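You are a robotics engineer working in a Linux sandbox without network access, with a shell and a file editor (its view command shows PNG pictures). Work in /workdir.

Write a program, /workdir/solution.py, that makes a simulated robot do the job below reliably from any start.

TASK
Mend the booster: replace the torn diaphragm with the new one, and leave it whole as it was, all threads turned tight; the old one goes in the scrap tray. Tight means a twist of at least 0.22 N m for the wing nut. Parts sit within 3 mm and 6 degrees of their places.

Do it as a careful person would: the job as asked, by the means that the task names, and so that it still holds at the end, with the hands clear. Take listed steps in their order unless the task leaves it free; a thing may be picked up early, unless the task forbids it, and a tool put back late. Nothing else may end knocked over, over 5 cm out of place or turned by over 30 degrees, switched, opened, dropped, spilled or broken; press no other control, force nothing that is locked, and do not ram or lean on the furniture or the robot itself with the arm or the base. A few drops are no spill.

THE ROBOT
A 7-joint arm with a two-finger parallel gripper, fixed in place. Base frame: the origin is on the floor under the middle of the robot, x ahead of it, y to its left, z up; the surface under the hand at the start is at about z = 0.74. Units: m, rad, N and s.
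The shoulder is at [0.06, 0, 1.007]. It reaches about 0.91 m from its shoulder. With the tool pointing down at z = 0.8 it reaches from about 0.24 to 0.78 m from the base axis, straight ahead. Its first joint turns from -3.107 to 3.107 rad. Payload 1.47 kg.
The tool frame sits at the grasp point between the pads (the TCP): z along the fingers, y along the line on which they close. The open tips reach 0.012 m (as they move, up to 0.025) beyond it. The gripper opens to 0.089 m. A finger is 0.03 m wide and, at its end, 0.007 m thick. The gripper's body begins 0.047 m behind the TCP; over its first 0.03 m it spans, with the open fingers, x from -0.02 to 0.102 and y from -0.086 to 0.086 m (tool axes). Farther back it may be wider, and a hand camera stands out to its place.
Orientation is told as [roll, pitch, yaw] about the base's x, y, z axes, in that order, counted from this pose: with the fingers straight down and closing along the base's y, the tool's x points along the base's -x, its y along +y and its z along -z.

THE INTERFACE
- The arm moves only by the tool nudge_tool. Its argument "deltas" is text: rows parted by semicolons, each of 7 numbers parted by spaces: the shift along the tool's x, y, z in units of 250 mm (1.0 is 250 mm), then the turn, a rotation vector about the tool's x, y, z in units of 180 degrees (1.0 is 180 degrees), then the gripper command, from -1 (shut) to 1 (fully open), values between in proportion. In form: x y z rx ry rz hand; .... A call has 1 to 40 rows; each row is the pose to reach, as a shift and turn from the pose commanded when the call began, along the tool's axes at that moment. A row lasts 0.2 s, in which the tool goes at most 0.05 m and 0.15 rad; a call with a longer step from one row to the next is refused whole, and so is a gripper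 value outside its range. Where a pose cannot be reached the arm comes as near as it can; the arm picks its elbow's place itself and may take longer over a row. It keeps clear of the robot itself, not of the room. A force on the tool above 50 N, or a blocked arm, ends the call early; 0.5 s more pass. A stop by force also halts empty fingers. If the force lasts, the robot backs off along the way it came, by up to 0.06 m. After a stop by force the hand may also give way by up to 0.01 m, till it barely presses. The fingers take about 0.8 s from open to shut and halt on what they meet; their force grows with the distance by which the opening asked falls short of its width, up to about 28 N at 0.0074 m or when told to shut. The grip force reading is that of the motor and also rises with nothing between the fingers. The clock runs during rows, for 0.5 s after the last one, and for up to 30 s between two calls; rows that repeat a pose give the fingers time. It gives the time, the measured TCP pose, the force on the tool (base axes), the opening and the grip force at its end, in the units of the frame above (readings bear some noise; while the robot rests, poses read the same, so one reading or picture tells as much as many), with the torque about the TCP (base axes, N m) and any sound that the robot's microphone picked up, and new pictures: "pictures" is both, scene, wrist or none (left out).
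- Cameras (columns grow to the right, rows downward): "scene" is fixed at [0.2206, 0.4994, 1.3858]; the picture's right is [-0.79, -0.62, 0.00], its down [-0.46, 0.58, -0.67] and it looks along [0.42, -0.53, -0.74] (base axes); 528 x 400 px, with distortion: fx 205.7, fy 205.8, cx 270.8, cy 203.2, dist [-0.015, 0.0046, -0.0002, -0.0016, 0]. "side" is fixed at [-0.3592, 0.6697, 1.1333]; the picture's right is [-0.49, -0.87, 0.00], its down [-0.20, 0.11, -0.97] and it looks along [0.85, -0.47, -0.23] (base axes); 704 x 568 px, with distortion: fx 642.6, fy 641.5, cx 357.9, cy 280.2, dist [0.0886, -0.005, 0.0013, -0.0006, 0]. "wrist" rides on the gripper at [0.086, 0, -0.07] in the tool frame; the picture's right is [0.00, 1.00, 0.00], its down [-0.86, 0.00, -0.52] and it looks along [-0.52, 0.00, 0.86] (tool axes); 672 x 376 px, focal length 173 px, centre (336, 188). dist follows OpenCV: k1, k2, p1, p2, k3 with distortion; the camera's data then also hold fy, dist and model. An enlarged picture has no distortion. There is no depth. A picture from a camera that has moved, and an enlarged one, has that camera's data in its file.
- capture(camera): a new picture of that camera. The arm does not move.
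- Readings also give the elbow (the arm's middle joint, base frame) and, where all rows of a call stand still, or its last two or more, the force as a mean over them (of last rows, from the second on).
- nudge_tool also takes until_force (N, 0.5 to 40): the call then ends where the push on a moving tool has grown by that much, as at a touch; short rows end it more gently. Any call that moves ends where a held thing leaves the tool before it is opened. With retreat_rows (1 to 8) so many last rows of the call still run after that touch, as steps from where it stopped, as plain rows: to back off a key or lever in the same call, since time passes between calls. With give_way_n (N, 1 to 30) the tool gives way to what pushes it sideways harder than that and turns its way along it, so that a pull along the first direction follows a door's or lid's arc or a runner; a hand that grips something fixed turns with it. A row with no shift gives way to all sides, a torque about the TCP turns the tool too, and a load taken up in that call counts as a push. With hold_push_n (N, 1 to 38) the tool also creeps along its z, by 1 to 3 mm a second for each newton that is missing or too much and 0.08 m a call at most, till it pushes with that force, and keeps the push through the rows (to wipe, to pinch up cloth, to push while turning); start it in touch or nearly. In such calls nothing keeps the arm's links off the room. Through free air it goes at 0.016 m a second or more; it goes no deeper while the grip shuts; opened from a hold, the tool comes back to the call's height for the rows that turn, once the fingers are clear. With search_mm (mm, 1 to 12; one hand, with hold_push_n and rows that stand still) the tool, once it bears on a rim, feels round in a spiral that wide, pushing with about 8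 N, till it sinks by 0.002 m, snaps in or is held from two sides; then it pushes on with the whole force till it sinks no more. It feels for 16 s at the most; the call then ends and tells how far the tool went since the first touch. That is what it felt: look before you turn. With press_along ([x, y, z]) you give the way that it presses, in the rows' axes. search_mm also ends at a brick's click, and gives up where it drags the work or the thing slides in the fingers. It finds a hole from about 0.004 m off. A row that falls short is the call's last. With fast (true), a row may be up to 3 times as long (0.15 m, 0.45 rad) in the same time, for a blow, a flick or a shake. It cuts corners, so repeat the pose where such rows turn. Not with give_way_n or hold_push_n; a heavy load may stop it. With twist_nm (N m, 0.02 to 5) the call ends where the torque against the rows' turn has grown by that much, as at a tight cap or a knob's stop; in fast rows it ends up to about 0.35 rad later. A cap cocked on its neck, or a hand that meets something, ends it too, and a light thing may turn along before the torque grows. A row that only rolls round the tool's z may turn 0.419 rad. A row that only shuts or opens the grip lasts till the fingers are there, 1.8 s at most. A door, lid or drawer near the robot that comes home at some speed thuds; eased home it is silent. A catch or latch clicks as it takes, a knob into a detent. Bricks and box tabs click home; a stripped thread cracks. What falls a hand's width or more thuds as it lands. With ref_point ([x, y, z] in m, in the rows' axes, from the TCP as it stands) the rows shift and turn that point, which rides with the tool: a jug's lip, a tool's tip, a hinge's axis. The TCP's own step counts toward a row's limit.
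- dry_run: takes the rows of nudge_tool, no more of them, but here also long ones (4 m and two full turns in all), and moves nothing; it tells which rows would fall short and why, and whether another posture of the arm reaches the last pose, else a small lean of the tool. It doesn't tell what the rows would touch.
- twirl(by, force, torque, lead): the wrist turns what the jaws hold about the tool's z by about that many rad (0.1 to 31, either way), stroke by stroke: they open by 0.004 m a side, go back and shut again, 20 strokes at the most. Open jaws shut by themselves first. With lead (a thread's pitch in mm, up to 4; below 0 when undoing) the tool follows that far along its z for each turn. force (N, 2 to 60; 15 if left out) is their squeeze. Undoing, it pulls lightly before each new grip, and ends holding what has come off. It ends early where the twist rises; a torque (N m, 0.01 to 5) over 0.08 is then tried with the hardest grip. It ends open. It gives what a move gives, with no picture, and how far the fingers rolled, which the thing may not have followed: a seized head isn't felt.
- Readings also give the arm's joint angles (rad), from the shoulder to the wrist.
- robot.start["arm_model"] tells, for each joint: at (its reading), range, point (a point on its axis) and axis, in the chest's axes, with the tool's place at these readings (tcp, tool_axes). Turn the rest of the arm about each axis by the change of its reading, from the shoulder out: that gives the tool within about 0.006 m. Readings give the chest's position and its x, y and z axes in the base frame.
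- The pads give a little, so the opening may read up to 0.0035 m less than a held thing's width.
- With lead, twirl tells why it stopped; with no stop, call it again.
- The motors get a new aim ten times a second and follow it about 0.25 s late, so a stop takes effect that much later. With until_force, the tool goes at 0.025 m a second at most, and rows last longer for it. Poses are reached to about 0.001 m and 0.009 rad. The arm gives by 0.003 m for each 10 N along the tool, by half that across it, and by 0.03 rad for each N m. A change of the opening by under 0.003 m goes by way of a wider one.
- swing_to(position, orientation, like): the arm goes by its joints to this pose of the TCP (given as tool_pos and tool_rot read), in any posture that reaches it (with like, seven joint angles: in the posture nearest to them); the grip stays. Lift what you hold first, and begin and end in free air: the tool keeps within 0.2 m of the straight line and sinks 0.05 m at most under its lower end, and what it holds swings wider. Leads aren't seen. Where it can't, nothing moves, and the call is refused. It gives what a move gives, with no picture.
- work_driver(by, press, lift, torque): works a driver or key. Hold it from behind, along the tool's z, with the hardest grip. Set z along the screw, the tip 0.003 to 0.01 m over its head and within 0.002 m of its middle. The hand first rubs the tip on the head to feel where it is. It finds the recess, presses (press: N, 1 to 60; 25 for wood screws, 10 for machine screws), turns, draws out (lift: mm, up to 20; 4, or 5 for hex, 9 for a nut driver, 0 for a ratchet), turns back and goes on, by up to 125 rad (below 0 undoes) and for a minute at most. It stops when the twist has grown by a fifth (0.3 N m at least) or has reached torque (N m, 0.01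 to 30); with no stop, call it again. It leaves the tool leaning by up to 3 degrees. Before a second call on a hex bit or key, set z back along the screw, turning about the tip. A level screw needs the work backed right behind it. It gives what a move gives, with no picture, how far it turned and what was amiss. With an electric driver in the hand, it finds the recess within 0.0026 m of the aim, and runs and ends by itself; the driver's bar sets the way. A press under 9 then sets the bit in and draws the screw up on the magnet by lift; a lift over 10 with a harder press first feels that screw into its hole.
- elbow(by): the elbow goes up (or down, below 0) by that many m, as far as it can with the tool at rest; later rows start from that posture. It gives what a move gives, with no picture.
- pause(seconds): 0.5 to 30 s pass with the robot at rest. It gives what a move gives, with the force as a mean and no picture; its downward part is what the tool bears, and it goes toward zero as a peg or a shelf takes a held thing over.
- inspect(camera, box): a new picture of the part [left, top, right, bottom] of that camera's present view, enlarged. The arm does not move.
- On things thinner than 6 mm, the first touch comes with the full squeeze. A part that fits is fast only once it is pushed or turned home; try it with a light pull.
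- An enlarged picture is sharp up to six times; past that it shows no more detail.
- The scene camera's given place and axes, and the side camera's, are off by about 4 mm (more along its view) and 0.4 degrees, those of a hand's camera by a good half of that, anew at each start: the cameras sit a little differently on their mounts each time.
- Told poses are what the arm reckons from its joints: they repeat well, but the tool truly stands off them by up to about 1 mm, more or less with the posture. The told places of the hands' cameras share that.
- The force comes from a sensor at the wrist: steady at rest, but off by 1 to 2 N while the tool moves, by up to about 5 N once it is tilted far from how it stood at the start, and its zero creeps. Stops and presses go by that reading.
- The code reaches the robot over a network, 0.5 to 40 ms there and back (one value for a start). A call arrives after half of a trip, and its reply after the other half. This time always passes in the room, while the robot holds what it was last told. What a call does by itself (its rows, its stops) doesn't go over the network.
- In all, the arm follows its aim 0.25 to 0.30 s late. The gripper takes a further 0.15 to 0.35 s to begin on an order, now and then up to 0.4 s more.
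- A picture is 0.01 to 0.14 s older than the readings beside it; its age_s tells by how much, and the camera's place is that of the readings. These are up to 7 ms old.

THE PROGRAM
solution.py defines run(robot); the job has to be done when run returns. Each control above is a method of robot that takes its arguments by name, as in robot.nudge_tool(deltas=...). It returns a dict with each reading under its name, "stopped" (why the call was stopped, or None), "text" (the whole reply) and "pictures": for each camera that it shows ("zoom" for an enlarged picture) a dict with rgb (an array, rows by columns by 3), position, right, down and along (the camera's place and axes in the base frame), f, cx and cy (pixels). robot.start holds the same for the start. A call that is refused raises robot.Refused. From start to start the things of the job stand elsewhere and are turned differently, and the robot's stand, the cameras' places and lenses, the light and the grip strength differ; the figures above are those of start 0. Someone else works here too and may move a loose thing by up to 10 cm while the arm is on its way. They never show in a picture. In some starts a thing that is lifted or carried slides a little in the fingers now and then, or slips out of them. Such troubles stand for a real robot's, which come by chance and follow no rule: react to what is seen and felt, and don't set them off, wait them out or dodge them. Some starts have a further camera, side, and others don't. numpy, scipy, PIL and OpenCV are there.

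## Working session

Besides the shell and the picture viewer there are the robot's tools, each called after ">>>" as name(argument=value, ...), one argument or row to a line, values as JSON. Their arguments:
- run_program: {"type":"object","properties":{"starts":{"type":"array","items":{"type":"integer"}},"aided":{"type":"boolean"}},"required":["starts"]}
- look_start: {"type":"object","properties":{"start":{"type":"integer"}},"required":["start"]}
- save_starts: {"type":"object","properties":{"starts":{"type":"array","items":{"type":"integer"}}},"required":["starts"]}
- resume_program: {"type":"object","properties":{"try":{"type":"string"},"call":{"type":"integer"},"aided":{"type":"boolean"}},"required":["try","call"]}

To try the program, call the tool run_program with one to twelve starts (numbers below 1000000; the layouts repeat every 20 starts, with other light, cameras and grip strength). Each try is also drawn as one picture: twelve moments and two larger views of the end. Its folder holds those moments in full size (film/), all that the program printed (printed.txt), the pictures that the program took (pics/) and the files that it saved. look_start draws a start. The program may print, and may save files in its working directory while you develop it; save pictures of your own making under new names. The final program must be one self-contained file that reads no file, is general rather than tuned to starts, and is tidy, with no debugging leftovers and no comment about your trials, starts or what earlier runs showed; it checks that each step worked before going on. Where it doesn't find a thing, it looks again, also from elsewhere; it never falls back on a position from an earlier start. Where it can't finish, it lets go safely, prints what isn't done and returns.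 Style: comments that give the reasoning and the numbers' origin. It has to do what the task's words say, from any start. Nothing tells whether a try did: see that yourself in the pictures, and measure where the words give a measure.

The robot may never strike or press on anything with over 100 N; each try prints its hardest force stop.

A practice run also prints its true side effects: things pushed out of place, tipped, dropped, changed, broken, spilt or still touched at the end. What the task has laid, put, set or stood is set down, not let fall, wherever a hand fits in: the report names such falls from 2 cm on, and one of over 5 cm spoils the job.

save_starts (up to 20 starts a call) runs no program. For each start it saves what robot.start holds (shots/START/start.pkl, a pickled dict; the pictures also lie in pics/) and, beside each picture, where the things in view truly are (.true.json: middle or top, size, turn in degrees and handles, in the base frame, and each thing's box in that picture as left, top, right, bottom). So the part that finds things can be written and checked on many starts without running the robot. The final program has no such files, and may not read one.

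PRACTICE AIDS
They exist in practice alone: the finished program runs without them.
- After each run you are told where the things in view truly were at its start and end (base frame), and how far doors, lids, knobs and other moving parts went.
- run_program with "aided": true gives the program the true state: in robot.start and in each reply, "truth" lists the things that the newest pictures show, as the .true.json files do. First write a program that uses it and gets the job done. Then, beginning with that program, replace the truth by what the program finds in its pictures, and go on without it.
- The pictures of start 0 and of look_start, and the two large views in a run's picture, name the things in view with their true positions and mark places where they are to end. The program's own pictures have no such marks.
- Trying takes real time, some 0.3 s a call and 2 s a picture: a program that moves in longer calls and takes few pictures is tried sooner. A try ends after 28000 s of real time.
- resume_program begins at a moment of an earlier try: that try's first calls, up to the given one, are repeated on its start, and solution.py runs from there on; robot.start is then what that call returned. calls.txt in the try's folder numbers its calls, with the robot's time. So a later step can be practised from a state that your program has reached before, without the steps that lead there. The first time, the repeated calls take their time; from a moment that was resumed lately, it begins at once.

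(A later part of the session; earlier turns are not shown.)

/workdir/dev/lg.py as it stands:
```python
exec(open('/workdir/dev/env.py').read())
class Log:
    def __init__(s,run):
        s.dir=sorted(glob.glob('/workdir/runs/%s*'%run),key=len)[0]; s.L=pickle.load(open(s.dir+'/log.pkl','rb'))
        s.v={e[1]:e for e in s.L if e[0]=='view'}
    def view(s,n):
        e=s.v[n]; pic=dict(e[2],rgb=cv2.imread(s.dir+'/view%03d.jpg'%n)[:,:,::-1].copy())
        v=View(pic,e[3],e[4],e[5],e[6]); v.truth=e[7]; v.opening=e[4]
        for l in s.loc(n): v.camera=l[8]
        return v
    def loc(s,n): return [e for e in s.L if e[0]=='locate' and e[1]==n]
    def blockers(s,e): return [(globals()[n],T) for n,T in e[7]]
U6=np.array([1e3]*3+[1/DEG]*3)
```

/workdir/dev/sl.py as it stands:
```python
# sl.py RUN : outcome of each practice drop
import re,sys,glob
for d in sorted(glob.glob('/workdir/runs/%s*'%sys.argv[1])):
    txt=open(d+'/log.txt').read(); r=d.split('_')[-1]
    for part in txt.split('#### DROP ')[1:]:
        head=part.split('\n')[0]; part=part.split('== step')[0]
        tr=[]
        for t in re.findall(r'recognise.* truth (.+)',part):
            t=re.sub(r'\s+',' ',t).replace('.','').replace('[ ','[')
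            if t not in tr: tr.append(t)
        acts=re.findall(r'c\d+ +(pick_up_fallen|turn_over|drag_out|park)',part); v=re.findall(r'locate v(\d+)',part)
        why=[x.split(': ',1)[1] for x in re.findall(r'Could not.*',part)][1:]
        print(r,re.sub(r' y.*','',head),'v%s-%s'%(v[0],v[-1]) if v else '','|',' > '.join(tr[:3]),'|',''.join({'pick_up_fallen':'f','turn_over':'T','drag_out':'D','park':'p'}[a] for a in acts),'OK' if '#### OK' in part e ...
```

>>> run_program(
  starts=[8,9,10,11,12,13,14,15,16,17],
  aided=true,
)

```text
start 8: the program ran to its end; ended at 890 s after 389 calls; force stops 0; side effects: none; picture: runs/029_start8/film.png
truly, at the start (base frame, m): diaphragm middle [0.452, 0.228, 0.749], turned -46.0 degrees; valve plate middle [0.541, 0.329, 0.837], turned -45.0 degrees; pump head middle [0.541, 0.329, 0.86], turned -45.0 degrees; clamp bar middle [0.541, 0.329, 0.881], turned -45.0 degrees; wing nut middle [0.515, 0.354, 0.897], turned -45.0 degrees; wing nut middle [0.566, 0.303, 0.897], turned -45.0 degrees; torn diaphragm middle [0.541, 0.329, 0.821], turned -45.0 degrees; scrap top [0.718, 0.166, 0.744], turned -45.0 degrees
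truly, at the end (base frame, m): diaphragm middle [0.541, 0.329, 0.821], turned -166.0 degrees; valve plate middle [0.541, 0.329, 0.837], turned -45.0 degrees; pump head middle [0.45, 0.373, 0.759], turned 73.0 degrees; clamp bar middle [0.556, 0.174, 0.745], turned 135.0 degrees; wing nut middle [0.427, 0.305, 0.751], turned -29.0 degrees; wing nut middle [0.456, 0.423, 0.751], turned 153.0 degrees; torn diaphragm middle [0.717, 0.167, 0.753], turned -45.0 degrees; scrap top [0.718, 0.166, 0.744], turned -45.0 degrees; scrap tray middle [0.718, 0.166, 0.752], turned -45.0 degrees; leaflet middle [0.817, 0.484, 0.873], turned -29.0 degrees
Could not take off the clamp bar: practice drop
Could not take off the pump head: practice drop
Could not put on the new diaphragm: practice drop
Could not put on the pump head: practice drop
Could not put on the pump head: the pump head is nowhere to be seen
Could not put on the pump head: given up
Not done: put on the pump head; put on the clamp bar
cpu 196

start 9: the program ran to its end; ended at 622 s after 201 calls; force stops 0; side effects: none; picture: runs/029_start9/film.png
truly, at the start (base frame, m): diaphragm middle [0.346, 0.274, 0.749], turned 4.0 degrees; valve plate middle [0.435, 0.364, 0.837], turned -45.0 degrees; pump head middle [0.435, 0.364, 0.86], turned -45.0 degrees; clamp bar middle [0.435, 0.364, 0.881], turned -45.0 degrees; wing nut middle [0.409, 0.39, 0.897], turned -45.0 degrees; wing nut middle [0.46, 0.339, 0.897], turned -45.0 degrees; torn diaphragm middle [0.435, 0.364, 0.821], turned -45.0 degrees; scrap top [0.612, 0.202, 0.744], turned -45.0 degrees
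truly, at the end (base frame, m): diaphragm middle [0.346, 0.274, 0.749], turned 4.0 degrees; valve plate middle [0.435, 0.364, 0.837], turned -45.0 degrees; pump head middle [0.435, 0.364, 0.86], turned -45.0 degrees; clamp bar middle [0.426, 0.328, 0.873], turned 18.0 degrees; wing nut middle [0.348, 0.449, 0.751], turned 134.0 degrees; wing nut middle [0.52, 0.279, 0.751], turned -46.0 degrees; torn diaphragm middle [0.435, 0.364, 0.821], turned -45.0 degrees; scrap top [0.612, 0.202, 0.744], turned -45.0 degrees; scrap tray middle [0.612, 0.202, 0.752], turned -45.0 degrees; leaflet middle [0.683, 0.492, 0.873], turned -65.0 degrees; black plug middle [0.74, -0.012, 0.746], turned 45.0 degrees; red plug middle [0.684, -0.054, 0.746], turned 45.0 degrees
Could not take off the clamp bar: practice drop
Could not take off the clamp bar: the clamp bar is nowhere to be seen
Could not take off the clamp bar: given up
Not done: take off the clamp bar; take off the pump head; take off the valve plate; put the torn diaphragm in the tray; put on the new diaphragm; put on the valve plate; put on the pump head; put on the clamp bar
cpu 211

start 10: the program ran to its end; ended at 405 s after 161 calls; force stops 0; side effects: dp bar on the floor; picture: runs/029_start10/film.png
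truly, at the start (base frame, m): diaphragm middle [0.471, 0.557, 0.749], turned 54.0 degrees; valve plate middle [0.541, 0.4, 0.837], turned -45.0 degrees; pump head middle [0.541, 0.4, 0.86], turned -45.0 degrees; clamp bar middle [0.541, 0.4, 0.881], turned -45.0 degrees; wing nut middle [0.515, 0.425, 0.897], turned -45.0 degrees; wing nut middle [0.566, 0.374, 0.897], turned -45.0 degrees; torn diaphragm middle [0.541, 0.4, 0.821], turned -45.0 degrees; scrap top [0.718, 0.237, 0.744], turned -45.0 degrees
truly, at the end (base frame, m): diaphragm middle [0.471, 0.557, 0.749], turned 54.0 degrees; valve plate middle [0.541, 0.4, 0.837], turned -45.0 degrees; pump head middle [0.541, 0.399, 0.86], turned -45.0 degrees; clamp bar middle [0.243, 0.371, 0.005], turned -28.0 degrees; wing nut middle [0.427, 0.372, 0.751], turned 135.0 degrees; wing nut middle [0.513, 0.286, 0.751], turned -46.0 degrees; torn diaphragm middle [0.541, 0.4, 0.821], turned -45.0 degrees; scrap top [0.718, 0.237, 0.744], turned -45.0 degrees; scrap tray middle [0.718, 0.237, 0.752], turned -45.0 degrees; red plug middle [0.79, -0.019, 0.746], turned 45.0 degrees; black plug middle [0.846, 0.023, 0.746], turned 45.0 degrees; leaflet middle [0.798, 0.481, 0.873], turned -57.0 degrees; brown plug middle [0.928, -0.008, 0.746], turned 45.0 degrees; yellow plug middle [0.885, -0.065, 0.746], turned 45.0 degrees; blue plug middle [0.829, -0.107, 0.746], turned 45.0 degrees
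Could not take off the clamp bar: practice drop
Could not take off the clamp bar: the clamp bar is nowhere to be seen
Could not take off the clamp bar: given up
Not done: take off the clamp bar; take off the pump head; take off the valve plate; put the torn diaphragm in the tray; put on the new diaphragm; put on the valve plate; put on the pump head; put on the clamp bar
cpu 73

start 11: the program ran to its end; ended at 590 s after 195 calls; force stops 0; side effects: none; picture: runs/029_start11/film.png
truly, at the start (base frame, m): diaphragm middle [0.243, 0.331, 0.749], turned -17.0 degrees; valve plate middle [0.364, 0.364, 0.837], turned -45.0 degrees; pump head middle [0.364, 0.364, 0.86], turned -45.0 degrees; clamp bar middle [0.364, 0.364, 0.881], turned -45.0 degrees; wing nut middle [0.339, 0.39, 0.897], turned -45.0 degrees; wing nut middle [0.39, 0.339, 0.897], turned -45.0 degrees; torn diaphragm middle [0.364, 0.364, 0.821], turned -45.0 degrees; scrap top [0.541, 0.202, 0.744], turned -45.0 degrees
truly, at the end (base frame, m): diaphragm middle [0.239, 0.333, 0.749], turned -12.0 degrees; valve plate middle [0.364, 0.364, 0.837], turned -45.0 degrees; pump head middle [0.364, 0.365, 0.86], turned -45.0 degrees; clamp bar middle [0.314, 0.278, 0.745], turned -67.0 degrees; wing nut middle [0.346, 0.253, 0.751], turned -80.0 degrees; wing nut middle [0.279, 0.449, 0.751], turned 135.0 degrees; torn diaphragm middle [0.364, 0.364, 0.821], turned -45.0 degrees; scrap top [0.541, 0.202, 0.744], turned -45.0 degrees; scrap tray middle [0.541, 0.202, 0.752], turned -45.0 degrees; leaflet middle [0.531, 0.492, 0.873], turned -49.0 degrees
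Could not take off the clamp bar: practice drop
Could not take off the clamp bar: the clamp bar is nowhere to be seen
Could not take off the clamp bar: given up
Not done: take off the clamp bar; take off the pump head; take off the valve plate; put the torn diaphragm in the tray; put on the new diaphragm; put on the valve plate; put on the pump head; put on the clamp bar
cpu 200

start 12: the program ran to its end; ended at 793 s after 364 calls; force stops 0; side effects: none; picture: runs/029_start12/film.png
truly, at the start (base frame, m): diaphragm middle [0.405, 0.365, 0.749], turned -54.0 degrees; valve plate middle [0.541, 0.4, 0.837], turned -45.0 degrees; pump head middle [0.541, 0.4, 0.86], turned -45.0 degrees; clamp bar middle [0.541, 0.4, 0.881], turned -45.0 degrees; wing nut middle [0.515, 0.425, 0.897], turned -45.0 degrees; wing nut middle [0.566, 0.374, 0.897], turned -45.0 degrees; torn diaphragm middle [0.541, 0.4, 0.821], turned -45.0 degrees; scrap top [0.718, 0.237, 0.744], turned -45.0 degrees
truly, at the end (base frame, m): diaphragm middle [0.541, 0.399, 0.821], turned -45.0 degrees; valve plate middle [0.413, 0.531, 0.747], turned 109.0 degrees; pump head middle [0.569, 0.202, 0.756], turned 135.0 degrees; clamp bar middle [0.385, 0.471, 0.745], turned 135.0 degrees; wing nut middle [0.514, 0.286, 0.751], turned -46.0 degrees; wing nut middle [0.456, 0.484, 0.751], turned 135.0 degrees; torn diaphragm middle [0.718, 0.237, 0.753], turned -89.0 degrees; scrap top [0.719, 0.236, 0.744], turned -44.0 degrees; leaflet middle [0.746, 0.596, 0.873], turned -35.0 degrees; scrap tray middle [0.719, 0.236, 0.752], turned -44.0 degrees
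Could not take off the clamp bar: practice drop
Could not take off the pump head: practice drop
Could not put on the new diaphragm: practice drop
Could not put on the valve plate: practice drop
Could not put on the valve plate: the fingers met something beside the valve plate
Could not put on the valve plate: the fingers met something beside the valve plate
Could not put on the valve plate: the fingers met something beside the valve plate
Could not put on the valve plate: the fingers met something beside the valve plate
Could not put on the valve plate: given up
Not done: put on the valve plate; put on the pump head; put on the clamp bar
cpu 175

start 13: the program ran to its end; ended at 421 s after 163 calls; force stops 0; side effects: none; picture: runs/029_start13/film.png
truly, at the start (base frame, m): diaphragm middle [0.677, -0.102, 0.749], turned -157.0 degrees; valve plate middle [0.665, 0.0, 0.837], turned -90.0 degrees; pump head middle [0.665, 0.0, 0.86], turned -90.0 degrees; clamp bar middle [0.665, 0.0, 0.881], turned -90.0 degrees; wing nut middle [0.665, 0.036, 0.897], turned -90.0 degrees; wing nut middle [0.665, -0.036, 0.897], turned -90.0 degrees; torn diaphragm middle [0.665, 0.0, 0.821], turned -90.0 degrees; scrap top [0.675, -0.24, 0.744], turned -90.0 degrees
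truly, at the end (base frame, m): diaphragm middle [0.677, -0.102, 0.749], turned -157.0 degrees; valve plate middle [0.665, 0.0, 0.837], turned -90.0 degrees; pump head middle [0.665, 0.0, 0.86], turned -90.0 degrees; clamp bar middle [0.72, -0.006, 0.751], turned -104.0 degrees; wing nut middle [0.565, 0.062, 0.751], turned 90.0 degrees; wing nut middle [0.566, -0.06, 0.751], turned -90.0 degrees; torn diaphragm middle [0.665, 0.0, 0.821], turned -90.0 degrees; scrap top [0.675, -0.24, 0.744], turned -90.0 degrees; leaflet middle [0.852, 0.073, 0.873], turned -92.0 degrees; scrap tray middle [0.675, -0.24, 0.752], turned -90.0 degrees
Could not take off the clamp bar: practice drop
Could not take off the clamp bar: the hand has no room to take the clamp bar
Could not take off the clamp bar: the hand has no room to take the clamp bar
Could not take off the clamp bar: the hand has no room to take the clamp bar
Could not take off the clamp bar: the hand has no room to take the clamp bar
Could not take off the clamp bar: given up
Not done: take off the clamp bar; take off the pump head; take off the valve plate; put the torn diaphragm in the tray; put on the new diaphragm; put on the valve plate; put on the pump head; put on the clamp bar
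cpu 86

start 14: the program ran to its end; ended at 422 s after 160 calls; force stops 0; side effects: dp bar on the floor; picture: runs/029_start14/film.png
truly, at the start (base frame, m): diaphragm middle [0.356, 0.287, 0.749], turned 29.0 degrees; valve plate middle [0.47, 0.329, 0.837], turned -45.0 degrees; pump head middle [0.47, 0.329, 0.86], turned -45.0 degrees; clamp bar middle [0.47, 0.329, 0.881], turned -45.0 degrees; wing nut middle [0.445, 0.354, 0.897], turned -45.0 degrees; wing nut middle [0.496, 0.303, 0.897], turned -45.0 degrees; torn diaphragm middle [0.47, 0.329, 0.821], turned -45.0 degrees; scrap top [0.647, 0.166, 0.744], turned -45.0 degrees; leaflet middle [0.561, 0.535, 0.873], turned -36.0 degrees
truly, at the end (base frame, m): diaphragm middle [0.356, 0.288, 0.749], turned 29.0 degrees; valve plate middle [0.47, 0.329, 0.837], turned -45.0 degrees; pump head middle [0.47, 0.329, 0.86], turned -45.0 degrees; clamp bar middle [0.559, -0.129, 0.005], turned -41.0 degrees; wing nut middle [0.447, 0.213, 0.751], turned -45.0 degrees; wing nut middle [0.386, 0.414, 0.751], turned 135.0 degrees; torn diaphragm middle [0.47, 0.329, 0.821], turned -45.0 degrees; scrap top [0.647, 0.166, 0.744], turned -45.0 degrees; scrap tray middle [0.647, 0.166, 0.752], turned -45.0 degrees; red plug middle [0.719, -0.09, 0.746], turned 45.0 degrees; black plug middle [0.776, -0.047, 0.746], turned 45.0 degrees; brown plug middle [0.857, -0.079, 0.746], turned 45.0 degrees; yellow plug middle [0.815, -0.136, 0.746], turned 45.0 degrees; blue plug middle [0.758, -0.178, 0.746], turned 45.0 degrees; leaflet middle [0.561, 0.535, 0.873], turned -36.0 degrees
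Could not take off the clamp bar: practice drop
Could not take off the clamp bar: the clamp bar is nowhere to be seen
Could not take off the clamp bar: given up
Not done: take off the clamp bar; take off the pump head; take off the valve plate; put the torn diaphragm in the tray; put on the new diaphragm; put on the valve plate; put on the pump head; put on the clamp bar
cpu 90

start 15: the program ran to its end; ended at 409 s after 121 calls; force stops 0; side effects: none; picture: runs/029_start15/film.png
truly, at the start (base frame, m): diaphragm middle [0.575, 0.428, 0.749], turned 105.0 degrees; valve plate middle [0.435, 0.435, 0.837], turned -45.0 degrees; pump head middle [0.435, 0.435, 0.86], turned -45.0 degrees; clamp bar middle [0.435, 0.435, 0.881], turned -45.0 degrees; wing nut middle [0.409, 0.46, 0.897], turned -45.0 degrees; wing nut middle [0.46, 0.41, 0.897], turned -45.0 degrees; torn diaphragm middle [0.435, 0.435, 0.821], turned -45.0 degrees; scrap top [0.612, 0.272, 0.744], turned -45.0 degrees
truly, at the end (base frame, m): diaphragm middle [0.575, 0.428, 0.749], turned 105.0 degrees; valve plate middle [0.435, 0.435, 0.837], turned -45.0 degrees; pump head middle [0.435, 0.435, 0.86], turned -44.0 degrees; clamp bar middle [0.435, 0.435, 0.881], turned -45.0 degrees; wing nut middle [0.382, 0.398, 0.747], turned -139.0 degrees; wing nut middle [0.46, 0.41, 0.897], turned -45.0 degrees; torn diaphragm middle [0.435, 0.435, 0.821], turned -45.0 degrees; scrap top [0.612, 0.272, 0.744], turned -45.0 degrees; scrap tray middle [0.612, 0.272, 0.752], turned -45.0 degrees; red plug middle [0.684, 0.016, 0.746], turned 45.0 degrees; black plug middle [0.74, 0.059, 0.746], turned 45.0 degrees; brown plug middle [0.822, 0.027, 0.746], turned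 45.0 degrees; yellow plug middle [0.779, -0.03, 0.746], turned 45.0 degrees; blue plug middle [0.723, -0.072, 0.746], turned 45.0 degrees
Could not take off the first wing nut: practice drop
Could not take off the first wing nut: the first wing nut is nowhere to be seen
Could not take off the first wing nut: given up
Not done: take off the first wing nut; take off the second wing nut; take off the clamp bar; take off the pump head; take off the valve plate; put the torn diaphragm in the tray; put on the new diaphragm; put on the valve plate; put on the pump head; put on the clamp bar
cpu 182

start 16: the program ran to its end; ended at 430 s after 180 calls; force stops 0; side effects: none; picture: runs/029_start16/film.png
truly, at the start (base frame, m): diaphragm middle [0.578, 0.42, 0.749], turned -88.0 degrees; valve plate middle [0.615, 0.2, 0.837], turned -90.0 degrees; pump head middle [0.615, 0.2, 0.86], turned -90.0 degrees; clamp bar middle [0.615, 0.2, 0.881], turned -90.0 degrees; wing nut middle [0.615, 0.236, 0.897], turned -90.0 degrees; wing nut middle [0.615, 0.164, 0.897], turned -90.0 degrees; torn diaphragm middle [0.615, 0.2, 0.821], turned -90.0 degrees; scrap top [0.625, -0.04, 0.744], turned -90.0 degrees
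truly, at the end (base frame, m): diaphragm middle [0.578, 0.42, 0.749], turned -88.0 degrees; valve plate middle [0.615, 0.2, 0.837], turned -90.0 degrees; pump head middle [0.615, 0.2, 0.86], turned -90.0 degrees; clamp bar middle [0.736, 0.381, 0.745], turned -85.0 degrees; wing nut middle [0.516, 0.261, 0.751], turned -91.0 degrees; wing nut middle [0.515, 0.142, 0.751], turned 89.0 degrees; torn diaphragm middle [0.615, 0.2, 0.821], turned -90.0 degrees; scrap top [0.625, -0.04, 0.744], turned -90.0 degrees; leaflet middle [0.856, 0.179, 0.873], turned -107.0 degrees; scrap tray middle [0.625, -0.04, 0.752], turned -90.0 degrees
Could not take off the second wing nut: practice drop
Could not take off the clamp bar: practice drop
Could not take off the clamp bar: the hand has no room to take the clamp bar
Could not take off the clamp bar: the hand has no room to take the clamp bar
Could not take off the clamp bar: the hand has no room to take the clamp bar
Could not take off the clamp bar: the hand has no room to take the clamp bar
Could not take off the clamp bar: given up
Not done: take off the clamp bar; take off the pump head; take off the valve plate; put the torn diaphragm in the tray; put on the new diaphragm; put on the valve plate; put on the pump head; put on the clamp bar
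cpu 95

start 17: the program ran to its end; ended at 876 s after 296 calls; force stops 0; side effects: none; picture: runs/029_start17/film.png
truly, at the start (base frame, m): diaphragm middle [0.588, 0.432, 0.749], turned 153.0 degrees; valve plate middle [0.465, 0.35, 0.837], turned -90.0 degrees; pump head middle [0.465, 0.35, 0.86], turned -90.0 degrees; clamp bar middle [0.465, 0.35, 0.881], turned -90.0 degrees; wing nut middle [0.465, 0.386, 0.897], turned -90.0 degrees; wing nut middle [0.465, 0.314, 0.897], turned -90.0 degrees; torn diaphragm middle [0.465, 0.35, 0.821], turned -90.0 degrees; scrap top [0.475, 0.11, 0.744], turned -90.0 degrees
truly, at the end (base frame, m): 
Could not take off the clamp bar: practice drop
Could not take off the pump head: practice drop
Could not take off the valve plate: practice drop
Could not take off the valve plate: the valve plate is nowhere to be seen
Could not take off the valve plate: given up
Not done: take off the valve plate; put the torn diaphragm in the tray; put on the new diaphragm; put on the valve plate; put on the pump head; put on the clamp bar
cpu 361
```

```bash
cd /workdir && python3 dev/sl.py 029 | cut -c1-260; grep -n "DROP clamp" -A400 runs/029_start11/log.txt | grep "recognise\|patches" | cut -c1-200 | head -30
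```

```text
start10 clamp bar from (-33.2 -3.5 209.1 v20-32 | [-190 -231 -735] t180 |  FAIL ['the clamp bar is nowhere to be seen', 'given up']
start11 clamp bar from (-39.9 -15.7 209.8 v20-44 | [26 -96 5] t0 |  FAIL ['the clamp bar is nowhere to be seen', 'given up']
start12 clamp bar from (0.8 -0.1 211.4 v20-23 |  | p OK 
start12 pump head from (53.5 -39.7 231.2 v27-36 | [128 -17 16] t0 | p OK 
start12 new diaphragm from (0.3 0.1 196.9 v51-69 | [119 -191 9] t0 |  OK 
start12 valve plate from (-164.1 15.3 149.8 v72-81 | [-182 3 7] t0 |  FAIL ['the fingers met something beside the valve plate', 'the fingers met something beside the valve plate', 'the fingers met something beside the valve plate', 'the fingers met something b
start13 clamp bar from (-39.9 0.4 209.7 v20-30 | [5 55 11] t7 | DDDD FAIL ['the hand has no room to take the clamp bar', 'the hand has no room to take the clamp bar', 'the hand has no room to take the clamp bar', 'the hand has no room to take the clamp bar', '
start14 clamp bar from (-20.2 -7.7 209.4 v20-34 | [387 -260 -735] t180 |  FAIL ['the clamp bar is nowhere to be seen', 'given up']
start15 first wing nut from (-42.0 -25.5 210.5 v11-35 | [-11 -63 7] t90 [35 0 157] t0 |  FAIL ['the first wing nut is nowhere to be seen', 'given up']
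start16 second wing nut from (51.8 -67.0 209.6 v15-23 | [-61 -99 11] t0 [110 -127 11] t0 | p OK 
start16 clamp bar from (-40.7 9.9 209.6 v27-36 | [-182 120 5] t0 | DDDD FAIL ['the hand has no room to take the clamp bar', 'the hand has no room to take the clamp bar', 'the hand has no room to take the clamp bar', 'the hand has no room to take the clamp bar'
start17 clamp bar from (-40.2 0.0 210.0 v20-29 | [-23 150 5] t180 | p OK 
start17 pump head from (0.1 -0.9 230.7 v33-40 | [1 1 120] t0 | p OK 
start17 valve plate from (-0.4 -0.2 206.9 v44-82 | [-0 1 97] t0 |  FAIL ['the valve plate is nowhere to be seen', 'given up']
start8 clamp bar from (30.8 -24.6 209.2 v20-29 | [60 -186 6] t180 | p OK 
start8 pump head from (0.5 0.7 233.0 v33-36 |  | p OK 
start8 new diaphragm from (4.5 -99.9 213.4 v50-60 | [7 -167 10] t180 > [-29 -147 10] t0 | fT OK 
start8 pump head from (-79.2 -39.4 231.2 v69-87 | [-96 -33 20] t7 |  FAIL ['the pump head is nowhere to be seen', 'given up']
start9 clamp bar from (-12.7 -12.8 209.3 v20-47 | [17 -30 133] t13 |  FAIL ['the clamp bar is nowhere to be seen', 'given up']
113- 320.1 c141     recognise clamp bar (-39.7 -15.7 0.0 y45.0 t0.0)   ->  (-59.9 -18.8 0.0 y90.0 t0.0) mid[-60. -19.   5.] q0.00 truth [ 26. -96.   5.] t0
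118- 329.6 c143     recognise clamp bar (-0.0 0.0 136.0 y-0.0 t0.0)   ->  (-6.5 10.6 149.7 y-5.5 t90.4) mid[ -7.   6. 150.] q0.00 truth [ 26. -96.   5.] t0
121- 342.7 c145     recognise clamp bar (-0.0 0.0 144.0 y-0.0 t0.0)   ->  (5.9 -9.3 143.2 y-1.2 t7.2) mid[  6.  -9. 148.] q0.00 truth [ 26. -96.   5.] t0
124- 352.6 c147     recognise clamp bar (-0.0 0.0 164.0 y-0.0 t0.0)   ->  (-13.3 8.2 165.3 y2.3 t16.2) mid[-12.   8. 170.] q0.00 truth [ 26. -96.   5.] t0
125- 365.5 c149     patches v25 [(32, [21.0, -96.0])]
131- 385.5 c153     recognise clamp bar (25.5 -100.5 0.0 y45.0 t0.0)   ->  (24.6 -95.3 12.5 y-21.7 t96.1) mid[  23. -100.   12.] q0.38 truth [ 26. -96.   5.] t0
142- 409.2 c157     recognise clamp bar (-132.2 132.5 0.0 y-3.5 t0.0)   ->  (-123.5 134.6 14.6 y-5.4 t89.6) mid[-124.  130.   15.] q0.00 truth [ 26. -96.   5.] t0
153- 433.6 c161     recognise clamp bar (2.9 -58.9 0.0 y90.0 t0.0)   ->  (2.4 -56.7 26.4 y15.9 t88.5) mid[  2. -62.  26.] q0.00 truth [ 26. -96.   5.] t0
154- 440.4 c163     patches v32 [(2, [60.0, -117.0]), (7, [-7.0, -87.0])]
159- 443.6 c165     recognise clamp bar (-7.5 -88.5 0.0 y45.0 t0.0)   ->  (-5.9 -67.3 21.1 y159.0 t82.8) mid[ -6. -62.  22.] q0.00 truth [ 26. -96.   5.] t0
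165- 465.3 c169     recognise clamp bar (60.0 -117.0 0.0 y45.0 t0.0)   ->  (41.4 -114.9 9.9 y-22.4 t90.0) mid[  40. -119.   10.] q0.00 truth [ 26. -96.   5.] t0
176- 487.0 c172     patches v35 [(35, [21.0, -95.0])]
187- 491.4 c174     patches v36 [(2, [60.0, -117.0]), (13, [27.0, -98.0]), (2, [-15.0, -84.0])]
192- 494.7 c176     recognise clamp bar (-15.0 -84.0 0.0 y45.0 t0.0)   ->  (-1.1 -84.5 0.0 y-22.3 t0.0) mid[ -1. -85.   5.] q0.00 truth [ 26. -96.   5.] t0
202- 510.4 c178     recognise clamp bar (-11.5 -205.8 0.0 y0.2 t0.0)   ->  (-2.8 -194.6 9.9 y0.1 t90.0) mid[  -3. -200.   10.] q0.00 truth [ 26. -96.   5.] t0
208- 526.2 c180     patches v39 []
219- 530.5 c182     patches v40 [(24, [14.0, -90.0])]
224- 533.8 c184     recognise clamp bar (13.5 -88.5 0.0 y45.0 t0.0)   ->  (26.5 -95.5 0.0 y-21.6 t0.0) mid[ 26. -96.   5.] q0.00 truth [ 26. -96.   5.] t0
235- 553.4 c187     patches v42 [(4, [54.0, -114.0]), (2, [60.0, -87.0])]
240- 556.6 c189     recognise clamp bar (60.0 -87.0 0.0 y45.0 t0.0)   ->  (56.7 -67.1 9.9 y179.9 t90.0) mid[ 57. -62.  10.] q0.00 truth [ 26. -96.   5.] t0
251- 572.4 c191     patches v44 [(5, [53.0, -115.0]), (22, [7.0, -90.0]), (1, [45.0, -93.0])]
256- 575.6 c193     recognise clamp bar (45.0 -93.0 0.0 y45.0 t0.0)   ->  (40.4 -80.9 9.9 y180.0 t90.0) mid[ 40. -76.  10.] q0.00 truth [ 26. -96.   5.] t0
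```

```bash
cd /workdir && sed -n '125,131p;219,224p' runs/029_start11/log.txt | cut -c1-170; python3 dev/ov.py 3 640 029_start11:25 029_start11:26 029_start11:27 029_start11:41 029_start11:38 029_start11:34; cat dev/ov.py
```

```text
 365.5 c149     patches v25 [(32, [21.0, -96.0])]
 368.8 c151         locate v26 BAR (26.7 -96.1 0.0 y-22.4 t0.0) q0.60 moved [  4.01   2.26   0.     0.     0.   -67.44]
 368.8 c151         locate v26 BAR (24.7 -95.3 9.9 y-22.4 t90.0) q0.22 moved [-1.48  2.29  0.    0.    0.   22.58]
 368.8 c151         locate v26 BAR (24.3 -95.4 14.6 y-21.9 t96.1) q0.67 moved [ 0.83  0.24  0.23 -0.54 -6.12 -0.03]
 368.8 c151         locate v26 BAR (30.0 -95.3 -7.9 y-22.7 t8.8) q0.87 moved [  2.75   2.02 -11.86   6.09  -6.42  -0.33]
 385.5 c153         locate v27 BAR (28.4 -92.0 10.0 y-26.4 t104.3) q0.67 moved [ 5.58 -1.79 -5.7   2.81 -8.19 -1.26]
 385.5 c153     recognise clamp bar (25.5 -100.5 0.0 y45.0 t0.0)   ->  (24.6 -95.3 12.5 y-21.7 t96.1) mid[  23. -100.   12.] q0.38 truth [ 26. -96.   5.] t0
 530.5 c182     patches v40 [(24, [14.0, -90.0])]
 533.8 c184         locate v41 BAR (26.5 -95.5 0.0 y-21.6 t0.0) q0.46 moved [  4.21 -14.16   0.     0.     0.   -66.59]
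 533.8 c184         locate v41 BAR (26.7 -84.0 9.9 y157.6 t90.0) q0.38 moved [  17.16   -4.27    0.     -0.     -0.   -157.45]
 533.8 c184         locate v41 BAR (13.0 -68.1 12.0 y162.9 t85.2) q0.64 moved [-10.87 -18.23  -1.    16.03   8.02  21.57]
 533.8 c184         locate v41 BAR (29.6 -94.9 -6.4 y-22.6 t10.1) q0.84 moved [  2.64   1.76 -10.41   8.99  -4.64  -1.04]
 533.8 c184     recognise clamp bar (13.5 -88.5 0.0 y45.0 t0.0)   ->  (26.5 -95.5 0.0 y-21.6 t0.0) mid[ 26. -96.   5.] q0.00 truth [ 26. -96.   5.] t0
# ov.py cols width RUN:N ... : overlays of what locate found
exec(open('/workdir/dev/lg.py').read())
ims=[]
for a in sys.argv[3:]:
    run,n=a.split(':'); raw=n.endswith('r'); n=int(n.rstrip('r')); g=Log(run); v=g.view(n); ls=sorted(g.loc(n),key=lambda e:-e[5])[:1]
    ims.append(draw(v,[] if raw else [(globals()[e[2]],e[4],g.blockers(e)) for e in ls],scale=1.5,text=a+' '+' '.join('%s %.2f'%(e[2],e[5]) for e in ls)))
sheet(ims,int(sys.argv[1]),w=int(sys.argv[2]))
```

View /workdir/v/a.png

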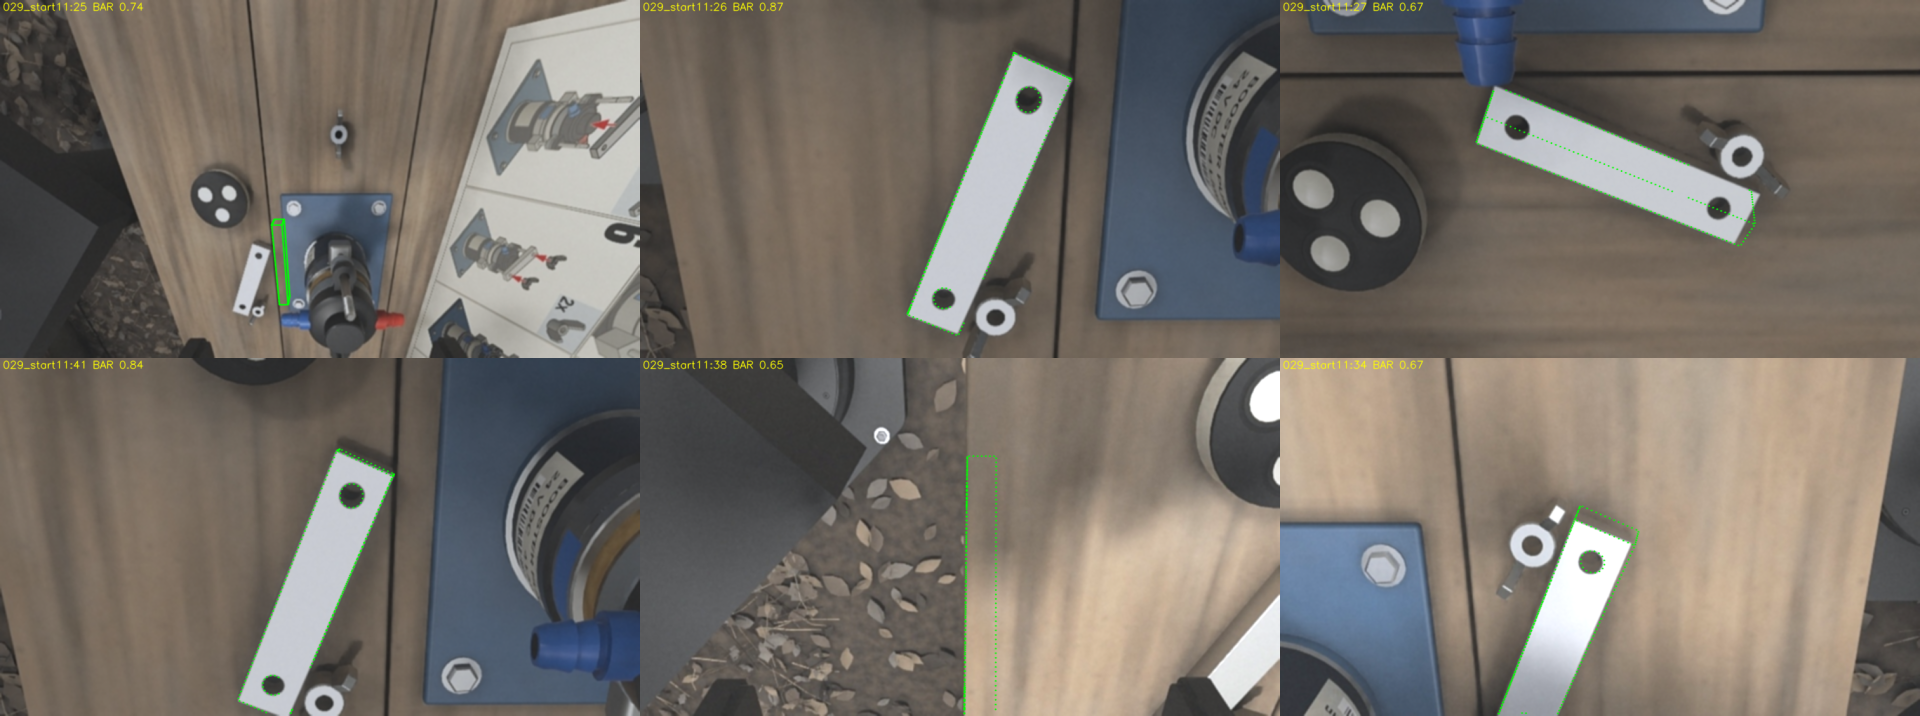

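```bash
cd /workdir && grep -n "DROP valve" -A60 runs/029_start17/log.txt | cut -c1-190 | head -42; echo; grep -n "DROP valve" -A45 runs/029_start12/log.txt | cut -c1-190 | head -45
```

```text
202: 520.6 c215     #### DROP valve plate from (-0.4 -0.2 206.9 y-0.2 t0.2)
203- 520.6 c215 >> Could not take off the valve plate: practice drop
204- 520.6 c215 let_go 
205- 523.2 c217 take_off valve plate
206- 523.2 c217   find valve plate
207- 525.8 c220       locate v44 PLATE (-0.5 -0.1 90.0 y-0.2 t0.0) q0.07 moved [-0.46 -0.07  0.    0.    0.   -0.24]
208- 525.8 c221         locate v45 PLATE (12.4 -16.4 90.0 y21.0 t0.0) q0.22 moved [-16.38 -12.43   0.     0.     0.   -68.85]
209- 525.8 c221         locate v45 PLATE (15.7 -14.7 104.0 y3.6 t180.0) q0.37 moved [-14.69 -15.7    0.    -0.    -0.   -94.52]
210- 525.8 c221         locate v45 PLATE (-17.0 19.3 116.0 y26.7 t90.0) q0.41 moved [12.27 16.26  0.    0.    0.    6.76]
211- 525.8 c221         locate v45 PLATE (-17.7 19.2 116.0 y-13.2 t90.0) q0.44 moved [12.23 16.86  0.    0.    0.    6.94]
212- 525.8 c221         locate v45 PLATE (-21.4 18.2 103.5 y54.1 t90.6) q0.42 moved [ -0.75  -8.06 -13.25 -29.34  -0.13  -2.03]
213- 525.8 c221         locate v45 PLATE (-19.7 19.2 107.3 y2.5 t90.8) q0.46 moved [  0.55  -5.   -11.85 -15.59  -0.8    0.01]
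214- 543.0 c223         locate v46 PLATE (-13.2 19.4 122.9 y-11.9 t102.5) q0.22 moved [  5.39  -5.12   6.05  -1.59 -12.47  -0.43]
215- 543.0 c223     recognise valve plate (0.0 -0.0 90.0 y89.9 t0.0)   ->  (-17.9 19.1 115.5 y-12.5 t90.0) mid[-17.  12. 116.] q0.31 truth [-0.  1. 97.] t0
216- 549.4 c225         locate v47 PLATE (12.4 -16.4 90.0 y20.4 t0.0) q0.22 moved [ 12.41 -16.39   0.     0.     0.    20.38]
217- 549.4 c225         locate v47 PLATE (16.9 -15.7 104.0 y0.0 t180.0) q0.34 moved [ 16.95 -15.65   0.     0.     0.   -52.3 ]
218- 549.4 c225         locate v47 PLATE (-9.3 21.8 116.0 y26.3 t90.0) q0.29 moved [-8.54 14.86  0.    0.    0.   96.34]
219- 549.4 c225         locate v47 PLATE (-16.9 20.9 116.0 y-13.1 t90.0) q0.35 moved [-16.09  13.99   0.     0.     0.    96.87]
220- 549.4 c225         locate v47 PLATE (15.8 -15.2 99.3 y-39.5 t150.1) q0.57 moved [  5.58   1.37  -6.88   3.36 -29.9   19.97]
221- 549.4 c225         locate v47 PLATE (-22.7 21.6 108.5 y-31.0 t89.9) q0.39 moved [-0.37 16.05 -8.71 26.41  2.12  8.44]
222- 549.4 c225     recognise valve plate (0.0 -0.0 90.0 y0.0 t0.0)   ->  (-16.9 20.9 116.0 y-13.1 t90.0) mid[-16.  14. 116.] q0.00 truth [-0.  1. 97.] t0
223- 549.4 c226         locate v48 PLATE (4.9 -12.7 111.6 y3.8 t12.6) q0.59 moved [  4.87 -12.71  13.65   7.05 -10.44   3.81]
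224- 549.4 c226         locate v48 PLATE (4.8 -12.7 111.8 y22.7 t12.6) q0.89 moved [-0.82 -0.42 -3.71  0.06  0.04 18.85]
225- 574.4 c228         locate v49 PLATE (4.7 -12.5 111.9 y22.8 t12.3) q0.87 moved [ 0.06  0.19  0.07 -0.58  0.2   0.17]
226- 574.4 c228     recognise valve plate (0.0 -0.0 98.0 y0.0 t0.0)   ->  (4.7 -12.6 112.1 y22.7 t12.6) mid[  3. -14. 119.] q0.00 truth [-0.  1. 97.] t0
227- 581.1 c230         locate v50 PLATE (5.0 -12.8 111.8 y5.0 t12.8) q0.58 moved [  4.98 -12.82  -6.21   6.95 -10.79   4.98]
228- 581.1 c230         locate v50 PLATE (4.8 -12.8 112.1 y22.7 t12.7) q0.89 moved [-0.91 -0.36 -3.59  0.19  0.19 17.66]
229- 592.8 c232         locate v51 PLATE (4.7 -12.7 112.0 y22.8 t12.2) q0.87 moved [-0.    0.1  -0.07 -0.63  0.42  0.21]
230- 592.8 c232     recognise valve plate (0.0 -0.0 118.0 y0.0 t0.0)   ->  (4.7 -12.8 112.2 y22.7 t12.6) mid[  3. -14. 119.] q0.00 truth [-0.  1. 97.] t0
231- 599.1 c234         locate v52 PLATE (-0.6 -10.7 120.1 y8.1 t12.9) q0.36 moved [ -0.62 -10.67 -17.86  11.73  -5.42   8.05]
232- 599.1 c234         locate v52 PLATE (4.8 -12.5 111.9 y22.8 t12.7) q0.88 moved [  3.75  -5.01 -11.92  -5.81  -4.18  15.43]
233- 611.1 c236         locate v53 PLATE (5.0 -12.7 112.0 y22.9 t12.2) q0.87 moved [ 0.13 -0.17  0.02 -0.7   0.3   0.18]
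234- 611.1 c236     recognise valve plate (0.0 -0.0 138.0 y0.0 t0.0)   ->  (4.9 -12.6 111.9 y22.8 t12.6) mid[  4. -13. 119.] q0.00 truth [-0.  1. 97.] t0
235- 617.6 c238         locate v54 PLATE (8.9 -12.5 161.1 y-0.8 t32.8) q0.21 moved [  8.91 -12.46   3.06 -19.15 -26.58  -0.78]
236- 617.6 c238         locate v54 PLATE (11.1 -17.1 155.0 y-7.8 t39.1) q0.23 moved [ -2.77  -1.08 -10.89 -19.4   15.57   0.39]
237- 617.6 c238     recognise valve plate (0.0 -0.0 158.0 y0.0 t0.0)   ->  (11.1 -17.1 155.0 y-7.8 t39.1) mid[ 10. -13. 160.] q0.00 truth [-0.  1. 97.] t0
238- 627.2 c240     patches v55 [(52, [90.0, -35.0]), (14, [18.0, -48.0]), (1, [93.0, 15.0])]
239- 630.5 c242         locate v56 PLATE (93.6 -43.9 0.0 y-2.6 t0.0) q0.04 moved [ -7.9    5.34   0.    -0.    -0.   -92.45]
240- 630.5 c242         locate v56 PLATE (93.6 -41.4 14.0 y180.0 t180.0) q0.16 moved [-5.43  5.43  0.    0.    0.   92.11]
241- 630.5 c242         locate v56 PLATE (92.1 -48.6 26.0 y24.0 t90.0) q0.20 moved [-19.62   6.35   0.     0.     0.     4.12]
242- 630.5 c242         locate v56 PLATE (98.8 -49.0 26.0 y-16.4 t90.0) q0.20 moved [-19.97  -0.33   0.     0.     0.     3.76]
243- 630.5 c242         locate v56 PLATE (88.3 -51.9 25.3 y56.3 t83.8) q0.68 moved [ -6.35 -10.68   1.27 -36.29   7.33  -2.18]

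304: 718.8 c324     #### DROP valve plate from (-164.1 15.3 149.8 y-45.3 t0.2)
305- 718.8 c324 >> Could not put on the valve plate: practice drop
306- 718.8 c324 let_go 
307- 721.2 c326 put_on valve plate
308- 721.2 c326   find valve plate
309- 724.3 c328       locate v72 PLATE (-175.6 12.1 0.0 y132.9 t0.0) q0.16 moved [ 5.51 10.33  0.    0.    0.   -1.97]
310- 724.3 c329         locate v73 PLATE (-183.1 2.5 0.0 y24.6 t0.0) q0.59 moved [-22.44   3.94   0.     0.     0.   -20.17]
311- 724.3 c329         locate v73 PLATE (-180.7 5.7 14.0 y-45.0 t180.0) q0.43 moved [-18.48   4.56   0.     0.     0.   101.43]
312- 724.3 c329         locate v73 PLATE (-172.8 38.7 26.0 y20.0 t90.0) q0.24 moved [ 5.43 17.45  0.    0.    0.   45.19]
313- 724.3 c329         locate v73 PLATE (-173.7 39.1 26.0 y-18.7 t90.0) q0.22 moved [ 5.25 18.22  0.    0.    0.   46.46]
314- 724.3 c329         locate v73 PLATE (-182.3 2.2 9.9 y-88.5 t172.7) q0.62 moved [-1.38  2.2  -7.97 -6.48  3.35  6.01]
315- 724.3 c329         locate v73 PLATE (-183.2 2.5 0.6 y42.1 t0.3) q0.66 moved [-0.05  0.06 -3.41 -0.19 -0.23 17.42]
316- 739.8 c331         locate v74 PLATE (-183.3 2.5 0.3 y42.0 t0.2) q0.63 moved [-0.05  0.09 -0.33  0.02  0.25 -0.06]
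317- 739.8 c331     recognise valve plate (-164.4 15.5 0.0 y44.8 t0.0)   ->  (-183.2 2.5 0.3 y42.1 t0.3) mid[-183.    3.    7.] q0.63 truth [-182.    3.    7.] t0
318- 739.8 c331   best_grasp valve plate ->  [  0.     0.    24.27   0.     0.   180.  ] w61 True
319- 739.8 c331   pick_up valve plate (-100.9 -664.6 -715.6 y-135.2 t0.0) 0.0610
320- 749.9 c334     settle (-183.2 2.5 44.6 y42.1 t0.0) ->  (-183.5 2.6 43.7 y42.0 t0.0) F[-0.3 -0.3 -0.3] Tz-0.01 w60.8 j7 -1.78 el -0.09
321- 749.9 c335       locate v75 PLATE (-183.2 2.6 0.3 y-138.2 t0.3) q0.58 moved [-0.08 -0.08  0.    0.    0.   -0.27]
322- 751.5 c336     glide 0.7644 -> False (-183.3 3.8 32.2 y42.0 t0.0) F[-0.4 -0.2  0.6] Tz-0.02 w60.8 j7 -1.78 el -0.09
323- 751.5 c336 >> Could not put on the valve plate: the fingers met something beside the valve plate
324- 751.5 c336 let_go 
325- 754.4 c338 put_on valve plate
326- 754.4 c338   find valve plate
327- 757.5 c340       locate v76 PLATE (-183.2 2.9 0.3 y-137.9 t0.3) q0.62 moved [-0.12 -0.24  0.    0.    0.    0.26]
328- 757.5 c340   best_grasp valve plate ->  [  0.     0.    24.27   0.     0.   180.  ] w72 True
329- 757.5 c340   pick_up valve plate (-100.9 -664.6 -715.6 y-135.2 t0.0) 0.0720
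330- 762.0 c342     settle (-183.2 2.9 44.6 y42.1 t0.0) ->  (-183.1 2.9 44.3 y42.2 t0.0) F[ 0.  -0.4 -0.8] Tz-0.01 w71.5 j7 -1.79 el -0.08
331- 762.0 c343       locate v77 PLATE (-183.3 2.8 0.3 y-138.0 t0.3) q0.59 moved [ 0.12  0.05  0.   -0.    0.   -0.11]
332- 763.8 c344     glide 0.7644 -> False (-183.7 4.1 29.4 y42.2 t0.0) F[-0.4 -0.4  0.4] Tz0.00 w72.0 j7 -1.79 el -0.08
333- 763.8 c344 >> Could not put on the valve plate: the fingers met something beside the valve plate
334- 763.8 c344 let_go 
335- 766.6 c346 put_on valve plate
336- 766.6 c346   find valve plate
337- 769.8 c348       locate v78 PLATE (-182.6 3.2 0.3 y-137.6 t0.3) q0.61 moved [-0.81  0.16  0.    0.    0.    0.42]
338- 769.8 c348   best_grasp valve plate ->  [  0.     0.    24.27   0.     0.   180.  ] w72 True
339- 769.8 c348   pick_up valve plate (-100.9 -664.6 -715.6 y-135.2 t0.0) 0.0720
340- 774.2 c350     settle (-182.6 3.2 44.6 y42.4 t0.0) ->  (-183.0 3.5 44.4 y42.3 t0.0) F[-0.2 -0.3 -0.6] Tz-0.01 w72.0 j7 -1.80 el -0.08
341- 774.2 c351       locate v79 PLATE (-182.9 2.9 0.3 y-137.8 t0.3) q0.59 moved [ 0.43 -0.01  0.    0.    0.   -0.19]
342- 776.0 c352     glide 0.7644 -> False (-182.4 3.8 29.2 y42.3 t0.0) F[-0.4 -0.2  0.6] Tz-0.01 w72.0 j7 -1.80 el -0.08
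343- 776.0 c352 >> Could not put on the valve plate: the fingers met something beside the valve plate
344- 776.0 c352 let_go 
345- 778.8 c354 put_on valve plate
346- 778.8 c354   find valve plate
347- 782.0 c356       locate v80 PLATE (-182.4 3.5 0.3 y-137.3 t0.3) q0.62 moved [-0.74 -0.12  0.    0.    0.    0.5 ]
348- 782.0 c356   best_grasp valve plate ->  [  0.     0.    24.27   0.     0.   180.  ] w72 True
```

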